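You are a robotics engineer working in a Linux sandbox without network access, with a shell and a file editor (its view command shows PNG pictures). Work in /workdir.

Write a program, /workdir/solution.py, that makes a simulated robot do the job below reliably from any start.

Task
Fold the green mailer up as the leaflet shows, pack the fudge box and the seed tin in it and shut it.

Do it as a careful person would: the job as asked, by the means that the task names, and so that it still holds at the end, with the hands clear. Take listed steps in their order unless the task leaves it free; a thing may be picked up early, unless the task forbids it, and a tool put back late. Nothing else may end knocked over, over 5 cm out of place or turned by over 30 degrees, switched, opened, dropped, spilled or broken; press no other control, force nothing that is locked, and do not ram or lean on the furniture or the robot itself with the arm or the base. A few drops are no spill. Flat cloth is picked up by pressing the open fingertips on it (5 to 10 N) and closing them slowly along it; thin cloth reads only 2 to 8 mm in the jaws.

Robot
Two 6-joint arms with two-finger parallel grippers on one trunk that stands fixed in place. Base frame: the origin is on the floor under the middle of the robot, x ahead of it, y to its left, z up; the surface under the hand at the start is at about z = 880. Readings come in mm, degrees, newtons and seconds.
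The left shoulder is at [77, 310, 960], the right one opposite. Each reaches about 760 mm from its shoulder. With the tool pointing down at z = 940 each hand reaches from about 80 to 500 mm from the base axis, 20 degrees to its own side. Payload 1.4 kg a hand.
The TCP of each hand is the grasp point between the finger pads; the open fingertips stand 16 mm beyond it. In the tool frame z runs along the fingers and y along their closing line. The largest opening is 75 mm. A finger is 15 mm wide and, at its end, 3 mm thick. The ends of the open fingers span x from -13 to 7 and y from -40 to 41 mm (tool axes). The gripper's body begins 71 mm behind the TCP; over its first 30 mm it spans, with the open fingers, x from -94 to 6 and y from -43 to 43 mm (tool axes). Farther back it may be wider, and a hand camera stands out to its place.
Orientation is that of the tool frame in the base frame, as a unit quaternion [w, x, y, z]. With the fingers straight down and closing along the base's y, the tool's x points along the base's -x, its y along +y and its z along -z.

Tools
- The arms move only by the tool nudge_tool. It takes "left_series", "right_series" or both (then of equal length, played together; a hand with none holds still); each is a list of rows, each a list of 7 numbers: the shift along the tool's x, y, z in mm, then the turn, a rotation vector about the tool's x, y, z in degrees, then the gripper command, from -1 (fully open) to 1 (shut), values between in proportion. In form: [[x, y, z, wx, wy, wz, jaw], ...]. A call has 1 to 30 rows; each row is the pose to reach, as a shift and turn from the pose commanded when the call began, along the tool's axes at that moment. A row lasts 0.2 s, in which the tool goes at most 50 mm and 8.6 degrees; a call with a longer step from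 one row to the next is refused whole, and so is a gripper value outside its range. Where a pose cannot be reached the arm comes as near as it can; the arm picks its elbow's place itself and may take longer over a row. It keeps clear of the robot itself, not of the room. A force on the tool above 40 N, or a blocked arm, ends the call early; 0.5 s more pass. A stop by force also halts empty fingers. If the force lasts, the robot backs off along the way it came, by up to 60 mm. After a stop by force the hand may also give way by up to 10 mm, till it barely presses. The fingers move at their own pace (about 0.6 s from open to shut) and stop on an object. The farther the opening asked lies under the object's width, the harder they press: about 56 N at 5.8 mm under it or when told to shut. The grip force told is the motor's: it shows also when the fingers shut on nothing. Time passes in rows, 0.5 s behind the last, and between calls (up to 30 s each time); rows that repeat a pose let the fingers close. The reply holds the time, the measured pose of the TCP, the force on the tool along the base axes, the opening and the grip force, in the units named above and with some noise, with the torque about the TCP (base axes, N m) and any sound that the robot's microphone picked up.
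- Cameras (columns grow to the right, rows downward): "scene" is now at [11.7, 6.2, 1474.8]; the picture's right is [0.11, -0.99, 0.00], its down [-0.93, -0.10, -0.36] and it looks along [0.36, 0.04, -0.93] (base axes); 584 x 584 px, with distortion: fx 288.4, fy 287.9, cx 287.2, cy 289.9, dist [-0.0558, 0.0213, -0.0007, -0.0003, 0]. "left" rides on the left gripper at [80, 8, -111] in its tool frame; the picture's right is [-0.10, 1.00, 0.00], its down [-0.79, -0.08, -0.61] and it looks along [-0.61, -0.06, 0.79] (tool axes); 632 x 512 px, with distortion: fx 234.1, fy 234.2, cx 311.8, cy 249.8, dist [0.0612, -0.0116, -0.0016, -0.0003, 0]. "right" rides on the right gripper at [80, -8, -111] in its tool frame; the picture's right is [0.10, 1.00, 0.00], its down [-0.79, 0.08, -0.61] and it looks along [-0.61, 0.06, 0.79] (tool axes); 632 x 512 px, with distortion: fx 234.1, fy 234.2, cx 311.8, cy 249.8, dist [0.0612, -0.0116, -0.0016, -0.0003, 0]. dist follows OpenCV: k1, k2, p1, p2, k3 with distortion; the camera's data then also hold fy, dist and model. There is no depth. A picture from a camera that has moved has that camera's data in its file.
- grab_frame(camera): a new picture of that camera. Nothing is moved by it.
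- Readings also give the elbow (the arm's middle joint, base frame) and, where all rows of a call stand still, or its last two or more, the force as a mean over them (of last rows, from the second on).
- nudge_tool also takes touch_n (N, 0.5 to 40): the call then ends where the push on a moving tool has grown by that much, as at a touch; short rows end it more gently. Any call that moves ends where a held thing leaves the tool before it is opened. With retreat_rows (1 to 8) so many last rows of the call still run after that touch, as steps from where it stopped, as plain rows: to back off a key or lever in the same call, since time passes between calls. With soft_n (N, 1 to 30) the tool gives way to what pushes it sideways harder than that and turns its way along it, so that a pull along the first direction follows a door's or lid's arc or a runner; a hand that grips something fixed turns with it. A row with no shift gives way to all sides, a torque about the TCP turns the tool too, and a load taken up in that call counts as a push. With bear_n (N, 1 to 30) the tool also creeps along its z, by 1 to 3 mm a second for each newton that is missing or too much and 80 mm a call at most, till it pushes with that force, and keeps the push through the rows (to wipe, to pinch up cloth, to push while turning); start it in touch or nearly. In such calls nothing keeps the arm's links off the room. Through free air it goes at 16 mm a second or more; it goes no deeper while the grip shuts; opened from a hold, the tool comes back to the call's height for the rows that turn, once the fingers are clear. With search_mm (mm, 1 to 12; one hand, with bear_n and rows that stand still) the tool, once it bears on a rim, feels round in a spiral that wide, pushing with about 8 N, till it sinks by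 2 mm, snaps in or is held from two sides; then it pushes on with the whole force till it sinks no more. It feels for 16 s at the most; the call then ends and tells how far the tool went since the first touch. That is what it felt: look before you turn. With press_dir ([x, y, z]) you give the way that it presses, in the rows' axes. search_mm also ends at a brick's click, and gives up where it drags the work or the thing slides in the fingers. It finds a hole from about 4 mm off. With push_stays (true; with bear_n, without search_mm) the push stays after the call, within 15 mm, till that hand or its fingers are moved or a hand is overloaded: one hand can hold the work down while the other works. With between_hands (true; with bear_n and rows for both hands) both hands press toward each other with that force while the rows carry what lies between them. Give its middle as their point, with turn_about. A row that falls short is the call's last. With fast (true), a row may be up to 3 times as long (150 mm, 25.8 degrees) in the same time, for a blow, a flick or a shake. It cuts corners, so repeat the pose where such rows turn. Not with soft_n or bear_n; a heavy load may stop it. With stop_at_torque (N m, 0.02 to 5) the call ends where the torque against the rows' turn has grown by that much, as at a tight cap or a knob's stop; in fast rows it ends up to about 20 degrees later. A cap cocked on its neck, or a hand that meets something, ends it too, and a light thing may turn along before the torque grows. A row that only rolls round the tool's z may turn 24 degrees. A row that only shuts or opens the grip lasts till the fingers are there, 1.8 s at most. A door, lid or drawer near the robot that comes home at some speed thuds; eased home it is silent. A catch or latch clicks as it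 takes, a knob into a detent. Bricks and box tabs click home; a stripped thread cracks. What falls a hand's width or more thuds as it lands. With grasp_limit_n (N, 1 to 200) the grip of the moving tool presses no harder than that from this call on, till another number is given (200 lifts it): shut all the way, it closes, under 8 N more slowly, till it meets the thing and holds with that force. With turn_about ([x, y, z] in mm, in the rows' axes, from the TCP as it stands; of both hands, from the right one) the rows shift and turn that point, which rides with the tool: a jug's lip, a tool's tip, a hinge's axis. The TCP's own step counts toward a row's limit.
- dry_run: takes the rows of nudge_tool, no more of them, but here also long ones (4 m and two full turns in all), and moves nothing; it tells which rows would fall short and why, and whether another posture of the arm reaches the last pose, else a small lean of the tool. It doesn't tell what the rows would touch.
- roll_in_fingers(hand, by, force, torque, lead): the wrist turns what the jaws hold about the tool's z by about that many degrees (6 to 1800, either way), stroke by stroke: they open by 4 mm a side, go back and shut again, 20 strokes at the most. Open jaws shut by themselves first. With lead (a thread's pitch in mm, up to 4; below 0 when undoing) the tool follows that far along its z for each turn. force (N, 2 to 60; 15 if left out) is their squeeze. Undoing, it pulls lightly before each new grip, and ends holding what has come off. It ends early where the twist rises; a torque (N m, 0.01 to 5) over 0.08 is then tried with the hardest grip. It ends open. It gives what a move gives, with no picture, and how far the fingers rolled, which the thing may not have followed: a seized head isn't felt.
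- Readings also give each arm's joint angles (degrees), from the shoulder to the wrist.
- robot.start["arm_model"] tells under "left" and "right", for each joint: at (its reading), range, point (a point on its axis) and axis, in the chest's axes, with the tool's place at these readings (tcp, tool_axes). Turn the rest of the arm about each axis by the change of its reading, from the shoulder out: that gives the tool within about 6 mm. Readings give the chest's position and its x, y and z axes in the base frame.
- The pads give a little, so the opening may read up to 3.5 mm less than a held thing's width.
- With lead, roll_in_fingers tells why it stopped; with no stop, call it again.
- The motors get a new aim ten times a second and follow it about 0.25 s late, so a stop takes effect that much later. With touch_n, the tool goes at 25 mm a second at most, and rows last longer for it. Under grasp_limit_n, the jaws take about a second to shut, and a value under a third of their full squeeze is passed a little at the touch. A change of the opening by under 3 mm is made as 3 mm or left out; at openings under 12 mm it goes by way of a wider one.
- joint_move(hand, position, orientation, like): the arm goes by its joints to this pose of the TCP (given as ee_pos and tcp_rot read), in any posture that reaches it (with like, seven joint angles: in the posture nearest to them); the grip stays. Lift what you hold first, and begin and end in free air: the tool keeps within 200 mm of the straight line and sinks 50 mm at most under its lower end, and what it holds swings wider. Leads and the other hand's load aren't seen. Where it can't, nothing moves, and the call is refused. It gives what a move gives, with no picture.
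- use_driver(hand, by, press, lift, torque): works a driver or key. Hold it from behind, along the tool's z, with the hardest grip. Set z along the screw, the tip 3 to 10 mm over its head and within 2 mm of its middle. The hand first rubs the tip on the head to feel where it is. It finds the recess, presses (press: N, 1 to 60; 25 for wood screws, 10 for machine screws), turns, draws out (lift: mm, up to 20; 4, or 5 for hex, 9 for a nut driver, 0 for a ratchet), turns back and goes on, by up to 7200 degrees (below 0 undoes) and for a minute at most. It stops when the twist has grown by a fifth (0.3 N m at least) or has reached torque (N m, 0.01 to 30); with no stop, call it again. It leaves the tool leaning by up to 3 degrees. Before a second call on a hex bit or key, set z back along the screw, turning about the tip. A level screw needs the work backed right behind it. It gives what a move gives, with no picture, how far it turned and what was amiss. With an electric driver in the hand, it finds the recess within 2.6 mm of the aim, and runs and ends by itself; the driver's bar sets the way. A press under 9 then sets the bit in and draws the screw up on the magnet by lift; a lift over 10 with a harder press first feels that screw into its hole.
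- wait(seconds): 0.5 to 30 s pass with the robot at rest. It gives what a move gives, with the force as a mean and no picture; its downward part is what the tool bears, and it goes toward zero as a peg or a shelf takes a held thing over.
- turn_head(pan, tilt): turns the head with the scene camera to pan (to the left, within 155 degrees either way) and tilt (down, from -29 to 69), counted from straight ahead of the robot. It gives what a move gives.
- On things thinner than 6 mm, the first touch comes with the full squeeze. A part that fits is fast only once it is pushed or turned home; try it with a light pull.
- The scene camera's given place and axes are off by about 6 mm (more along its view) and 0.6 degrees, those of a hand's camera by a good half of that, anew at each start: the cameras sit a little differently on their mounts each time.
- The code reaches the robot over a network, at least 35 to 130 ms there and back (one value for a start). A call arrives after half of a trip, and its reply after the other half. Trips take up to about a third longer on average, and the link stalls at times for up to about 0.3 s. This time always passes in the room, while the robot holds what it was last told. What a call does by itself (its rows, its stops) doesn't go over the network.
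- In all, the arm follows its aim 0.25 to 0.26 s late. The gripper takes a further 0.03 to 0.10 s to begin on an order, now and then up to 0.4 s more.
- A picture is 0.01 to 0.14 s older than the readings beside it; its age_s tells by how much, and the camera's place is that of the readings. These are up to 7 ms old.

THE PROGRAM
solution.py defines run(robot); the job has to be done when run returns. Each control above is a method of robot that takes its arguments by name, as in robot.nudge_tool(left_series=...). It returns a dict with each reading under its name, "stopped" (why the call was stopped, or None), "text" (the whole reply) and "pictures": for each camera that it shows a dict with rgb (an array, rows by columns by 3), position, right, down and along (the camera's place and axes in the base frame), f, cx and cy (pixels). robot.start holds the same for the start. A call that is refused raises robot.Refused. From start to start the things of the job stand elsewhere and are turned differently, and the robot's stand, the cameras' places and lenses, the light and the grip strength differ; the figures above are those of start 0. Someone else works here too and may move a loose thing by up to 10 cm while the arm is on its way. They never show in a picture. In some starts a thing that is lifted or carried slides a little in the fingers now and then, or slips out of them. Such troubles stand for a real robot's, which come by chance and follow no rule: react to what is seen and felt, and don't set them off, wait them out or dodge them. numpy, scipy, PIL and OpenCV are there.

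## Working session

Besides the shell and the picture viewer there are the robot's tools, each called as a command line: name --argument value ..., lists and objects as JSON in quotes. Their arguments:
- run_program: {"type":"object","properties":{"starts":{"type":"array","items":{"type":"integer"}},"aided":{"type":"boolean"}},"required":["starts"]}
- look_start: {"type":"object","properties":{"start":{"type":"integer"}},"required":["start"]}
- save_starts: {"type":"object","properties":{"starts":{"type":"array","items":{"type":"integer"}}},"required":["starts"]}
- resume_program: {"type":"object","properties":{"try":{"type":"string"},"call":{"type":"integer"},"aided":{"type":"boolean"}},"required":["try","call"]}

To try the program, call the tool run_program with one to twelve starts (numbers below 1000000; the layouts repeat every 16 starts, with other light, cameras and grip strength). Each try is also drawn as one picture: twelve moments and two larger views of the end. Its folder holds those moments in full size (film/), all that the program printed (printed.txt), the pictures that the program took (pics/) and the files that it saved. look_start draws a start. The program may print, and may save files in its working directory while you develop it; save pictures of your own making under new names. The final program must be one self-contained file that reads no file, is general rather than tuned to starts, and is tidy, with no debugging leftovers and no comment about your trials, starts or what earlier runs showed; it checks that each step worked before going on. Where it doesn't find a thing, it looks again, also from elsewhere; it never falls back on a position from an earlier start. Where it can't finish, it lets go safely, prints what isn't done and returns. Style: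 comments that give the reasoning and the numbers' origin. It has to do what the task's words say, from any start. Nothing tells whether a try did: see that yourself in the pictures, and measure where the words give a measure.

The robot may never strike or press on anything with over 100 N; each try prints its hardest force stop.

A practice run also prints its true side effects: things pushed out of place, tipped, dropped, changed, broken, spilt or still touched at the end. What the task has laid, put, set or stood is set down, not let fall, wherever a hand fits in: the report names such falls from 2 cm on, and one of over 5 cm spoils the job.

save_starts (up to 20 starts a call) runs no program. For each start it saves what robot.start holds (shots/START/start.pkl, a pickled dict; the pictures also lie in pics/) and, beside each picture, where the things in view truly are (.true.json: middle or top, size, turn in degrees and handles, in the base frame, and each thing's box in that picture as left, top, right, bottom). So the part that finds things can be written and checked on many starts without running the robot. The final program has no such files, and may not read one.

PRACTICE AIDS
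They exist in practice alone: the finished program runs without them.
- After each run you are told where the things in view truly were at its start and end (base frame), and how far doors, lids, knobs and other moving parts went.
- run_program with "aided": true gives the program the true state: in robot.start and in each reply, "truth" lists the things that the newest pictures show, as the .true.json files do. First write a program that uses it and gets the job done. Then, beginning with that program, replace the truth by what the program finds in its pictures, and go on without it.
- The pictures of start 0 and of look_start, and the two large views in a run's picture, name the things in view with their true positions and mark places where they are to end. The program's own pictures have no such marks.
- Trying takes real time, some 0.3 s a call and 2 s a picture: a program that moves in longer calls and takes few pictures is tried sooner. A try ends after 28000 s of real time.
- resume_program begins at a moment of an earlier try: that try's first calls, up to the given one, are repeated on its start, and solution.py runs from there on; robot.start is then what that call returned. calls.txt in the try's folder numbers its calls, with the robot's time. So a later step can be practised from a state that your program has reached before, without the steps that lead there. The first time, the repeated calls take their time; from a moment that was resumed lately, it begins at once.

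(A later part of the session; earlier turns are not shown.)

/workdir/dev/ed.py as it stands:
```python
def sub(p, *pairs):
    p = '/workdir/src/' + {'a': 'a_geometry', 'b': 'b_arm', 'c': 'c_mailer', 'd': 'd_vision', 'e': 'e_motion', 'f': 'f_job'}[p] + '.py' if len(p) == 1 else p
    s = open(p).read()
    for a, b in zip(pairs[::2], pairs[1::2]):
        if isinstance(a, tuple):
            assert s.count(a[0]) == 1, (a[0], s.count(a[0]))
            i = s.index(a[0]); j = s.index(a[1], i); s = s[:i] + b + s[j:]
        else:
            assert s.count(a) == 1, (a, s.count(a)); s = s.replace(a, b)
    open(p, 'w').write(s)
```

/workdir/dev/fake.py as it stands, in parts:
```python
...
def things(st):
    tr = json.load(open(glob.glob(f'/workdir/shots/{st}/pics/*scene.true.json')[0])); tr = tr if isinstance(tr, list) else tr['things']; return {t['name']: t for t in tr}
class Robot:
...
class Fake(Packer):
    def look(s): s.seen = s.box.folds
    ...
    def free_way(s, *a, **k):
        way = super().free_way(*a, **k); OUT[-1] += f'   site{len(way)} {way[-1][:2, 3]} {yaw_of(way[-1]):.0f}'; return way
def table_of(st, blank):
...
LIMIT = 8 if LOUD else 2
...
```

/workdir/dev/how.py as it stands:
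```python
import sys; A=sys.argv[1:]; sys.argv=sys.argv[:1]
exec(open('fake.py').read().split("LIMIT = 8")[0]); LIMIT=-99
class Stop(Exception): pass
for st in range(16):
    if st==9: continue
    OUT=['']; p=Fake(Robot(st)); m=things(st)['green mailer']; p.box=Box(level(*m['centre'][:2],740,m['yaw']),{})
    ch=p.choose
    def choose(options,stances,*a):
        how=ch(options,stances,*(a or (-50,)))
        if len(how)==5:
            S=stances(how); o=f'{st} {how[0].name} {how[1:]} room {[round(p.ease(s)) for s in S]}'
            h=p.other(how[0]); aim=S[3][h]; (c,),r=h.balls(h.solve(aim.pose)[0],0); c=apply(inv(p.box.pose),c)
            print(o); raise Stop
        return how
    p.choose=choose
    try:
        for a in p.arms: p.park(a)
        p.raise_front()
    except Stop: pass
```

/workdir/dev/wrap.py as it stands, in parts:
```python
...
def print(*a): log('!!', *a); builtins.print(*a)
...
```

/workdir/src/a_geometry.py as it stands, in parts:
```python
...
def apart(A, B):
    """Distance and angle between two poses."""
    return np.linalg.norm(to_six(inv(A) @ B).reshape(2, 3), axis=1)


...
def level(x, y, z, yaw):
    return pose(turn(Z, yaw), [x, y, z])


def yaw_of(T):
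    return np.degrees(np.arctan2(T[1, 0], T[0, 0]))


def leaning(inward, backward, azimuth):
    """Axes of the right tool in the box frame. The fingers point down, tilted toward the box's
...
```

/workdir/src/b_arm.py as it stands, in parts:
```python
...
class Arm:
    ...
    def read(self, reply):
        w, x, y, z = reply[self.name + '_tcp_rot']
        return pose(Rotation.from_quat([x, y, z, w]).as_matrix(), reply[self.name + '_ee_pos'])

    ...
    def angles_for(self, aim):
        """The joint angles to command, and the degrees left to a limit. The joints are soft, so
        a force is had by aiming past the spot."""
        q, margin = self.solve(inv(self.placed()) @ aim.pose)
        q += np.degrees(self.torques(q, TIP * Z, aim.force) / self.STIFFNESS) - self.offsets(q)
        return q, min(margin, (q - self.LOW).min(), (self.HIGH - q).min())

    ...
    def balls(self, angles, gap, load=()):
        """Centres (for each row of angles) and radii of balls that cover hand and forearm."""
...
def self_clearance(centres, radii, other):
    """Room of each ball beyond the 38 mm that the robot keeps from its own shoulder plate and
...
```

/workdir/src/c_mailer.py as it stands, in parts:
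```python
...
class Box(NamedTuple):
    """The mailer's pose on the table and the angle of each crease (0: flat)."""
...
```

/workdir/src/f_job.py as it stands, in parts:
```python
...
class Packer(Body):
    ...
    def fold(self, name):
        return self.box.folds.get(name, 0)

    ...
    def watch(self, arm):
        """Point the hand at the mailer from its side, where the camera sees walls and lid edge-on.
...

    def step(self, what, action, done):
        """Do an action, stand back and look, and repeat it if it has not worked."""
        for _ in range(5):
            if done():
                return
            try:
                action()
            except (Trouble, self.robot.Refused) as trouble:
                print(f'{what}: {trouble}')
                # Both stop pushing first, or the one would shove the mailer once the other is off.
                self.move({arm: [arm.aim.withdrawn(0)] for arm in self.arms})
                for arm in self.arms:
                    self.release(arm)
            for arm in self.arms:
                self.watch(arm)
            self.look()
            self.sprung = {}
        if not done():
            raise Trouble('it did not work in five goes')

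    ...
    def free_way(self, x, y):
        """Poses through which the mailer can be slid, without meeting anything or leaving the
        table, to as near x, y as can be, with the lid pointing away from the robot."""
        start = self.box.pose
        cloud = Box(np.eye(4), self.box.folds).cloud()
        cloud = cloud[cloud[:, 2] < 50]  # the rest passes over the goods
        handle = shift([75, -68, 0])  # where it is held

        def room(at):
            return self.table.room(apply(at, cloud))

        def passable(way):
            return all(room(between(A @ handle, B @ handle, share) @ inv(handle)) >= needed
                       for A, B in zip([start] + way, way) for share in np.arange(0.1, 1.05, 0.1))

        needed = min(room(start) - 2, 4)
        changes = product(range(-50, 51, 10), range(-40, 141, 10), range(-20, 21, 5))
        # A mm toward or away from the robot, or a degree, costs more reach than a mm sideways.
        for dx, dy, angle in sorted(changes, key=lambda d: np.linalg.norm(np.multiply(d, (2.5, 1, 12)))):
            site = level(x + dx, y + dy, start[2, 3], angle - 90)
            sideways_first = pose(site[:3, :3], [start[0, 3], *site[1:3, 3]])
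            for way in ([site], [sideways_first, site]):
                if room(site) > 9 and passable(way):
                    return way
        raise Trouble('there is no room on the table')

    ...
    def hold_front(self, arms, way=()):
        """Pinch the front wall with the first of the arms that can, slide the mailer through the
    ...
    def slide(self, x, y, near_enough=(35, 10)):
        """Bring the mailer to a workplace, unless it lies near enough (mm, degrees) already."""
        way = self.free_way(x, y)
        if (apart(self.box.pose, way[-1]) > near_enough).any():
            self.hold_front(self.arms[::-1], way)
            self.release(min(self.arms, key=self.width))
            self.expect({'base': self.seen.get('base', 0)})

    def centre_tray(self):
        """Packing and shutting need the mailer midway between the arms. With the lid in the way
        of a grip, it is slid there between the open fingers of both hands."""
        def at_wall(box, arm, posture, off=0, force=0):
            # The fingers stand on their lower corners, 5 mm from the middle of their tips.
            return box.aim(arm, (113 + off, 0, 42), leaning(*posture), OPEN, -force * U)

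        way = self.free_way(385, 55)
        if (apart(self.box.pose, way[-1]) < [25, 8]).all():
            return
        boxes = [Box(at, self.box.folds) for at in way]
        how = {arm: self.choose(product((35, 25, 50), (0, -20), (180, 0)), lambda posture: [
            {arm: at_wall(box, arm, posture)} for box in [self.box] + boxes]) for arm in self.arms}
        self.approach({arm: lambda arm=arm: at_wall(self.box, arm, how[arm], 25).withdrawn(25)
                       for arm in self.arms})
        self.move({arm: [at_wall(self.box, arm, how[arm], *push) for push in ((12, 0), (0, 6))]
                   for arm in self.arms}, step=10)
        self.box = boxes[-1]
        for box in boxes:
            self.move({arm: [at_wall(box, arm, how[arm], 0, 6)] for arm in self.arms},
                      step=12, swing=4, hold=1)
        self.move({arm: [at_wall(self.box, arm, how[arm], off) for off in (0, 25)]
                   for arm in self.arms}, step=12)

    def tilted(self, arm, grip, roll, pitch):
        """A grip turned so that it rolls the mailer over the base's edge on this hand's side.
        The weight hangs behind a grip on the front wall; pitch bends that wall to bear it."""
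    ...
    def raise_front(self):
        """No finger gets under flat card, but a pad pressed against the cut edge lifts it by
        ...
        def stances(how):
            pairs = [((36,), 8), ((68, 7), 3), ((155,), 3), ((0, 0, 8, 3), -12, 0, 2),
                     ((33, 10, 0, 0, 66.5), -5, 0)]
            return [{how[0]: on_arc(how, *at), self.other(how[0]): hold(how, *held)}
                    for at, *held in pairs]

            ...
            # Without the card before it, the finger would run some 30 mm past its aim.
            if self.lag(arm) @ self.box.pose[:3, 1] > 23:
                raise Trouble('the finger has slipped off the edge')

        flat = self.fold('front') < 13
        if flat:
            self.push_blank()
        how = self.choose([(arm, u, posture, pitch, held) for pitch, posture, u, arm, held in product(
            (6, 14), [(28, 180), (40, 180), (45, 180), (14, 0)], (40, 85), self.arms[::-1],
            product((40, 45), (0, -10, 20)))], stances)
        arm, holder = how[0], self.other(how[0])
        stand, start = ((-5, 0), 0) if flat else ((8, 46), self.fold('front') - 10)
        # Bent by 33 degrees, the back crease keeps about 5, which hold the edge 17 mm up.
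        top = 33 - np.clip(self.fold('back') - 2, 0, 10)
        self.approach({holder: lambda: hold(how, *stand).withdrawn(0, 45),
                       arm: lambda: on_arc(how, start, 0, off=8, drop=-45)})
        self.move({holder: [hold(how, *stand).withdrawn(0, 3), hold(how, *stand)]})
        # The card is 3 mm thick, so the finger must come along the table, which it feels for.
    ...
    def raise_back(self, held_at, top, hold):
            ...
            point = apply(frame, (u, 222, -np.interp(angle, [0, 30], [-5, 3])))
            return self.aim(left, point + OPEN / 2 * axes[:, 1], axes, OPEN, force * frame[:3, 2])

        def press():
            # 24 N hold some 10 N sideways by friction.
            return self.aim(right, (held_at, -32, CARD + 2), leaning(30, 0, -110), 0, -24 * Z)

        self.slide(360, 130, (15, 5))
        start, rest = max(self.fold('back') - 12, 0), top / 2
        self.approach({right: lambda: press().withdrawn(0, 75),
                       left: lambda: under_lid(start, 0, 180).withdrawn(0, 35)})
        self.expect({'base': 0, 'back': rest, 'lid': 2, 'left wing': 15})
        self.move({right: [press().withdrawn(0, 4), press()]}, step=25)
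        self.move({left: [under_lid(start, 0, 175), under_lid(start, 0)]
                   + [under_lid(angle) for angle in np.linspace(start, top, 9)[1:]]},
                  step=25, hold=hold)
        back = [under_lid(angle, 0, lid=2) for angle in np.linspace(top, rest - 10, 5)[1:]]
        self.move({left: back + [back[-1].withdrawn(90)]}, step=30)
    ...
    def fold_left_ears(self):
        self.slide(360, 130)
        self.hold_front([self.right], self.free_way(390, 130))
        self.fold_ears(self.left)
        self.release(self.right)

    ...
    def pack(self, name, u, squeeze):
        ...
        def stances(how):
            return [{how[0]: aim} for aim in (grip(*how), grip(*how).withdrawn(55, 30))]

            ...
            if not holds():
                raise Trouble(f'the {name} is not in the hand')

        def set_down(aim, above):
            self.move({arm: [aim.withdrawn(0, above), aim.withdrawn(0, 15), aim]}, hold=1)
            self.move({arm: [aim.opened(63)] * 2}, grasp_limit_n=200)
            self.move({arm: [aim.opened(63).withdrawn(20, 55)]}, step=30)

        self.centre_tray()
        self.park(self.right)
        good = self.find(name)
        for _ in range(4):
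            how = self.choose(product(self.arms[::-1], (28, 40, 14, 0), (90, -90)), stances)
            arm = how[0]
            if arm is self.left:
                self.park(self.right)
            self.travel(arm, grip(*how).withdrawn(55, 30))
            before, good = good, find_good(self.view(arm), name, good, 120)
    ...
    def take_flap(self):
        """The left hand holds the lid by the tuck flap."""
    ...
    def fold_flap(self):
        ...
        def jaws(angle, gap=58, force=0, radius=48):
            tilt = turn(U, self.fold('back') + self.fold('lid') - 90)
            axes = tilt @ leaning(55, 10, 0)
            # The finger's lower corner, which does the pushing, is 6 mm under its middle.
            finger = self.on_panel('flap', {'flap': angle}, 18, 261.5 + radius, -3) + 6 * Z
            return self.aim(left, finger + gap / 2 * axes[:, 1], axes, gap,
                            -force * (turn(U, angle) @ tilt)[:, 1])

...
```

```bash
cd /workdir/dev; export OMP_NUM_THREADS=1 OPENBLAS_NUM_THREADS=1; cat > o2.py <<'EOF'
import sys; sys.argv=sys.argv[:1]
exec(open('fake.py').read().split("LIMIT = 8")[0]); LIMIT=-99
class Stop(Exception): pass
def parts(p,stance):
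    B={};r={}
    for a,aim in stance.items(): q,m=a.angles_for(aim); (c,),rad=a.balls(q,aim.gap); B[a]=(c,rad); r[a.name[0]+'j']=m-5; r[a.name[0]+'t']=(c[:,2]-rad)[8:].min()-740;  r[a.name[0]+'p']=self_clearance(c,rad,(np.zeros((1,3)),0)).min()
    r['arms']=(np.linalg.norm(B[p.left][0][:,None]-B[p.right][0],axis=2)-B[p.left][1][:,None]-B[p.right][1]).min()-38
    return r
for st in (13,6,4):
    OUT=['']; p=Fake(Robot(st)); m=things(st)['green mailer']; p.box=Box(level(*m['centre'][:2],740,m['yaw']),{})
    def choose(options,stances,*a):
        R=[]
        for pitch,posture,u,arm,held in product((6,14),[(28,180),(35,180),(40,180),(43,180),(14,0),(22,0)],(40,62,85),p.arms,product((35,40,43),(0,-10,20))):
            how=(arm,u,posture,pitch,held); P=[parts(p,s) for s in stances(how)]; low={k:min(r[k] for r in P) for k in P[0]}
            R.append((min(low.values()),arm.name,how[1:],{k:round(v) for k,v in low.items() if v<10}))
        R.sort(key=lambda r:-r[0])
        for r in R[:9]: print(st,round(r[0]),*r[1:])
        raise Stop
    p.choose=choose
    try: p.raise_front()
    except Stop: pass
EOF
python3 o2.py
```

```text
13 -5 right (85, (28, 180), 6, (43, 0)) {'lj': -4, 'lt': -5, 'arms': -5}
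13 -5 right (85, (35, 180), 6, (43, 0)) {'lj': -4, 'lt': -5, 'arms': -3}
13 -5 right (85, (40, 180), 6, (43, 0)) {'lj': -4, 'lt': -5, 'arms': -2}
13 -5 right (85, (43, 180), 6, (43, 0)) {'lj': -4, 'lt': -5, 'arms': -1}
13 -5 right (85, (28, 180), 14, (43, 0)) {'lj': -4, 'lt': -5, 'arms': -5}
13 -5 right (85, (35, 180), 14, (43, 0)) {'lj': -4, 'lt': -5, 'arms': -4}
13 -5 right (85, (40, 180), 14, (43, 0)) {'lj': -4, 'lt': -5, 'arms': -3}
13 -5 right (85, (43, 180), 14, (43, 0)) {'lj': -4, 'lt': -5, 'arms': -2}
13 -5 right (62, (28, 180), 6, (43, 0)) {'rj': 9, 'lj': -5, 'lt': -5, 'arms': -5}
6 5 left (40, (22, 0), 6, (35, 0)) {'rj': 5, 'arms': 5}
6 4 left (40, (22, 0), 14, (35, 0)) {'rj': 5, 'arms': 4}
6 3 left (40, (14, 0), 6, (35, 0)) {'rj': 5, 'arms': 3}
6 2 left (40, (14, 0), 14, (35, 0)) {'rj': 5, 'arms': 2}
6 -1 left (40, (14, 0), 6, (40, -10)) {'rt': -1, 'arms': 2}
6 -1 left (40, (22, 0), 6, (40, -10)) {'rt': -1, 'arms': 4}
6 -1 left (40, (14, 0), 14, (40, -10)) {'rt': -1, 'arms': 2}
6 -1 left (40, (22, 0), 14, (40, -10)) {'rt': -1, 'arms': 4}
6 -1 left (40, (28, 180), 6, (40, 0)) {'lj': 6, 'rt': -1, 'arms': 6}
4 3 right (62, (22, 0), 14, (40, 0)) {'lt': 3, 'arms': 4}
4 3 right (40, (22, 0), 14, (40, 0)) {'lt': 5, 'arms': 3}
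4 2 right (85, (14, 0), 14, (40, 0)) {'lt': 2, 'arms': 2}
4 2 right (85, (22, 0), 14, (40, 0)) {'lt': 2, 'arms': 5}
4 2 right (62, (14, 0), 14, (40, 0)) {'lt': 3, 'arms': 2}
4 1 right (40, (14, 0), 14, (40, 0)) {'lt': 5, 'arms': 1}
4 0 right (85, (43, 180), 14, (40, 0)) {'lt': 2, 'arms': 0}
4 0 right (62, (43, 180), 6, (40, 0)) {'rj': 0, 'lt': 3, 'arms': 1}
4 0 right (40, (43, 180), 6, (40, 0)) {'rj': 0, 'lt': 5, 'arms': 0}
```

```bash
cd /workdir/dev; cat > e_.py <<'EOF'
from ed import sub
sub('f',
"[(28, 180), (40, 180), (45, 180), (14, 0)]", "[(28, 180), (40, 180), (43, 180), (14, 0)]",
"product((40, 45), (0, -10, 20)))], stances)", "product((40, 35, 44), (0, -10, 20)))], stances, -8)",
"            site = level(x + dx, y + dy, start[2, 3], angle - 90)\n",
"            # Farther to the left, the left hand reaches the lid better if that points left too.\n            site = level(x + dx, y + dy, start[2, 3], angle + dy / 6 - 90)\n",
"        start, rest = max(self.fold('back') - 12, 0), top / 2\n", "        start, rest = max(self.fold('back') - 12, self.fold('back') / 6), top / 2\n",
"axes = tilt @ leaning(55, 10, 0)", "axes = tilt @ leaning(55, 10, 180)",
'''        way = self.free_way(385, 55)
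        if (apart(self.box.pose, way[-1]) < [25, 8]).all():
            return
''', '''        way = self.free_way(372, 40)
        if (apart(self.box.pose, way[-1]) < near_enough).all():
            return
''',
"    def centre_tray(self):", "    def centre_tray(self, near_enough=(30, 7)):",
'''                   for arm in self.arms}, step=12)

    def tilted''', '''                   for arm in self.arms}, step=12)
        self.stand_back()

    def tilted''',
'''            for arm in self.arms:
                self.watch(arm)
            self.look()
            self.sprung = {}
''', '''            self.stand_back()
''',
"    def step(self, what", '''    def stand_back(self):
        for arm in self.arms:
            self.watch(arm)
        self.look()
        self.sprung = {}

    def step(self, what''',
"        self.centre_tray()\n        self.take_flap()", "        self.centre_tray((20, 4))\n        self.take_flap()",
"        self.slide(360, 130)\n        self.hold_front([self.right]", "        self.slide(375, 130, (60, 20))\n        self.hold_front([self.right]",
)
sub('/workdir/dev/fake.py', "        way = super().free_way(*a, **k); OUT[-1] += f'   site{len(way)} {way[-1][:2, 3]} {yaw_of(way[-1]):.0f}'; return way",
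"        way = super().free_way(*a, **k); t = f'   site{len(way)} {way[-1][:2, 3]} {yaw_of(way[-1]):.0f}'; OUT[0] += t * (t != getattr(s, 'lt', '')); s.lt = t; return way")
EOF
python3 e_.py; export OMP_NUM_THREADS=1 OPENBLAS_NUM_THREADS=1; time python3 fake.py 0 1 2 3 4 5 6 7 8 10 11 12 13 14 15 2>&1 | cut -c1-220
```

```text
#### 0   site1 [360. 130.] -90   site1 [375. 130.] -90   site1 [390. 130.] -90   site1 [372.  40.] -90  t=373 cpu=21
#### 1   site1 [360. 130.] -90   site1 [375. 150.] -87   site1 [390. 160.] -85   site1 [390. 130.] -90   site1 [372.  40.] -90  t=374 cpu=25
#### 2   site1 [360. 130.] -90   site1 [375. 130.] -90   site1 [390. 130.] -90   site1 [372.  40.] -90  t=375 cpu=20
#### 3   site1 [330. 200.] -78   site1 [360. 130.] -90   site1 [375. 130.] -90   site1 [390. 130.] -90   site1 [372.  40.] -90  t=393 cpu=21
   slid out
#### 4   site1 [360. 130.] -90   site1 [375. 130.] -90   site1 [390. 130.] -90   site1 [372.  40.] -90  t=372 cpu=21
#### 5   site1 [360. 130.] -90   site1 [375. 130.] -90   site1 [390. 130.] -90   site1 [372.  40.] -90  t=392 cpu=26
   slid out
#### 6   site1 [360. 130.] -90   site1 [375. 130.] -90   site1 [390. 130.] -90   site1 [372.  40.] -90  t=371 cpu=19
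#### 7   site1 [360. 170.] -83   site1 [370. 160.] -85   site1 [375. 160.] -85   site1 [390. 150.] -87   site1 [390. 130.] -90   site1 [372.  50.] -88  t=374 cpu=16
   raise_back:407 {'lplate': -5}
#### 8   site1 [330. 140.] -88   site2 [360. 160.] -85   site1 [365. 160.] -85   site1 [390. 170.] -83   site1 [390. 130.] -90   site1 [372.  40.] -90  t=400 cpu=23
   raise_back:407 {'lplate': -2}
#### 10   site1 [360. 150.] -87   site1 [375. 150.] -87   site1 [390. 150.] -87   site1 [390. 130.] -90   site1 [372.  40.] -90  t=369 cpu=19
   raise_back:407 {'lplate': 1}
#### 11   site1 [360. 130.] -90   site1 [375. 130.] -90   site1 [390. 130.] -90   site1 [372.  40.] -90  t=371 cpu=21
#### 12   site1 [360. 130.] -90   site1 [375. 130.] -90   site1 [390. 130.] -90   site1 [372.  40.] -90  t=372 cpu=18
#### 13  t=32 cpu=2
   FAILED Trouble('the left hand cannot reach') ['raise_front:362', 'move:141', 'command_for:129']
#### 14   site1 [360. 130.] -90   site1 [375. 130.] -90   site1 [390. 130.] -90   site1 [372.  40.] -90  t=374 cpu=23
#### 15   site1 [360. 130.] -90   site1 [375. 130.] -90   site1 [390. 130.] -90   site1 [372.  40.] -90  t=373 cpu=20
real	2m27.532s
user	4m50.632s
sys	0m0.376s
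```

```bash
cd /workdir/dev; cat > e_.py <<'EOF'
from ed import sub
sub('f', "(40, 35, 44)", "(40, 35, 45)", "dy / 6 - 90", "dy / 8 - 90", "((0, 0, 8, 3), -12, 0, 2),", "((0, 0, 8, 3), -12, 46, 2),")
sub('e', "rooms += [margin - 5, (centres", "rooms += [margin - 5 if margin > 0 else -99,\n                      (centres")
EOF
python3 e_.py; export OMP_NUM_THREADS=1 OPENBLAS_NUM_THREADS=1; python3 how.py; time python3 fake.py 7 13 2>&1 | cut -c1-220; sed -n 358,363p ../src/f_job.py
```

```text
0 right (40, (28, 180), 6, (40, 20)) room [14, 16, 16, 13, 12]
1 right (85, (43, 180), 6, (35, 20)) room [10, 17, 17, 12, 13]
2 right (40, (14, 0), 14, (40, 0)) room [17, 15, 15, 16, 11]
3 right (40, (28, 180), 6, (40, 20)) room [18, 17, 17, 13, 16]
4 right (40, (40, 180), 14, (35, 20)) room [10, 20, 20, 11, 16]
5 right (85, (40, 180), 6, (40, 20)) room [17, 17, 17, 10, 14]
6 left (40, (14, 0), 6, (35, 0)) room [3, 16, 16, 14, 14]
7 right (85, (40, 180), 6, (40, 20)) room [17, 16, 16, 11, 13]
8 left (40, (14, 0), 6, (40, 0)) room [6, 5, 5, 1, 2]
10 left (40, (28, 180), 6, (35, 20)) room [14, 18, 16, 13, 15]
11 left (85, (14, 0), 6, (35, 0)) room [7, 16, 16, 7, 8]
12 right (40, (40, 180), 6, (35, 20)) room [12, 22, 22, 17, 15]
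13 right (40, (43, 180), 6, (40, 0)) room [-6, 9, 9, 8, 5]
14 left (40, (43, 180), 6, (35, 20)) room [10, 22, 22, 11, 13]
15 right (85, (40, 180), 6, (40, 20)) room [14, 14, 14, 11, 11]
#### 7   site1 [360. 170.] -85   site1 [385. 160.] -86   site1 [390. 150.] -88   site1 [390. 130.] -90   site1 [372.  50.] -89  t=374 cpu=17
   raise_back:407 {'lplate': -2}
   travel:177<pack:656 {'rjoint': 0}
#### 13  t=32 cpu=2
   FAILED Trouble('the left hand cannot reach') ['raise_front:362', 'move:142', 'command_for:129']
            self.move({arm: [on_arc(how, *at, hinge=66.5) for at in ((22, 7), (12, 3), (10, 0, 9))]
                       + [on_arc(how, 3, 0, 8, drop), on_arc(how, 3, 0, -4, drop)]})
            self.move({arm: [on_arc(how, 3, drop=drop)]}, step=12)
            check_edge()
            self.move({holder: [hold(how, -12, gap, 2) for gap in (0, 15, 30, 46)]}, hold=1)
            self.move({holder: [hold(how, 8, against=2)]}, swing=5)
real	0m17.931s
user	0m19.526s
sys	0m0.172s
```

```bash
cd /workdir/dev; cat > e_.py <<'EOF'
from ed import sub
sub('f', "((0, 0, 8, 3), -12, 46, 2),", "((0, 0, 8, 3), -12, 0, 2),", "(40, 180), (43, 180), (14, 0)]", "(40, 180), (14, 0)]", "(40, 35, 45)", "(40, 35, 44)")
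EOF
python3 e_.py; export OMP_NUM_THREADS=1 OPENBLAS_NUM_THREADS=1; python3 how.py; time python3 fake.py 4 13 2>&1 | cut -c1-220
```

```text
0 right (40, (40, 180), 6, (35, 20)) room [10, 27, 24, 19, 11]
1 right (85, (40, 180), 6, (35, 20)) room [10, 17, 17, 12, 12]
2 right (40, (14, 0), 14, (40, 0)) room [17, 15, 15, 11, 11]
3 right (40, (28, 180), 6, (40, 20)) room [18, 17, 17, 13, 16]
4 right (85, (14, 0), 14, (40, 0)) room [2, 6, 6, 2, 4]
5 right (85, (40, 180), 6, (40, 20)) room [17, 17, 17, 10, 14]
6 left (40, (14, 0), 6, (35, 0)) room [3, 16, 16, 5, 14]
7 right (85, (40, 180), 6, (35, 20)) room [10, 27, 23, 11, 11]
8 left (40, (14, 0), 6, (35, 0)) room [6, 18, 18, 1, 15]
10 left (85, (14, 0), 6, (35, 0)) room [3, 17, 17, 5, 14]
11 left (40, (14, 0), 6, (40, 0)) room [7, 6, 6, 2, 4]
12 right (40, (40, 180), 6, (35, 20)) room [12, 22, 22, 13, 15]
13 right (85, (40, 180), 6, (40, 0)) room [-7, 9, 9, -5, 5]
14 left (40, (40, 180), 6, (35, 20)) room [9, 22, 22, 9, 13]
15 right (85, (40, 180), 6, (35, 20)) room [10, 25, 24, 11, 11]
#### 4   site1 [360. 130.] -90   site1 [375. 130.] -90   site1 [390. 130.] -90   site1 [372.  40.] -90  t=372 cpu=24
#### 13   site1 [360. 150.] -88   site1 [375. 150.] -88   site1 [390. 150.] -88   site1 [390. 130.] -90   site1 [372.  40.] -90  t=371 cpu=23
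   raise_front:362 {'ljoint': 0}
   raise_front:363 {'arms': 1}
   raise_front:367 {'arms': -8}
   raise_front:369 {'arms': 1}
real	0m25.228s
user	0m47.265s
sys	0m0.206s
```

```bash
cd /workdir; ls; ls dev src; wc -l src/*
```

```text
dev
pics
runs
shots
solution.py
src
start0
v
dev:
L
beam.py
c1.pkl
c2.pkl
c5.pkl
c6.pkl
c7.pkl
camerr.py
camlib.py
clear.py
core.py
e_.py
ed.py
fake.py
fing.py
fit0.py
fit1.py
fviews.pkl
g1.py
g1x.py
g2.py
g2x.py
g3.py
g4.py
g5.py
g6.py
gcases.pkl
gcases2.pkl
geo.py
how.py
how2.py
k1.pkl
k1.py
k2.py
kin.py
lab.py
lg
map7.py
mk.py
mont.py
mot.py
o1.py
o10.py
o11.pkl
o11.py
o12.py
o13.py
o14.pkl
o14.py
o15.py
o16.py
o17.py
o18.py
o19.py
o2.py
o20.py
o21.py
o3.pkl
o3.py
o4.py
o5.py
o6.py
o7.py
o8.py
o9.py
off.py
old
opt.py
p1.py
p2.py
p3.py
p4.py
p5.py
p6.py
p7.py
pcases.pkl
plan.py
plan_views.py
probe1.py
probe2.py
setup.py
sites.py
sm
steps.py
stiff.py
tips.py
top.py
tr.py
tv.py
vis.py
wrap.py
x1.py
x2.py
x3.py

src:
a_geometry.py
b_arm.py
c_mailer.py
d_vision.py
e_motion.py
f_job.py
  112 src/a_geometry.py
  155 src/b_arm.py
  102 src/c_mailer.py
  319 src/d_vision.py
  193 src/e_motion.py
  858 src/f_job.py
 1739 total
```

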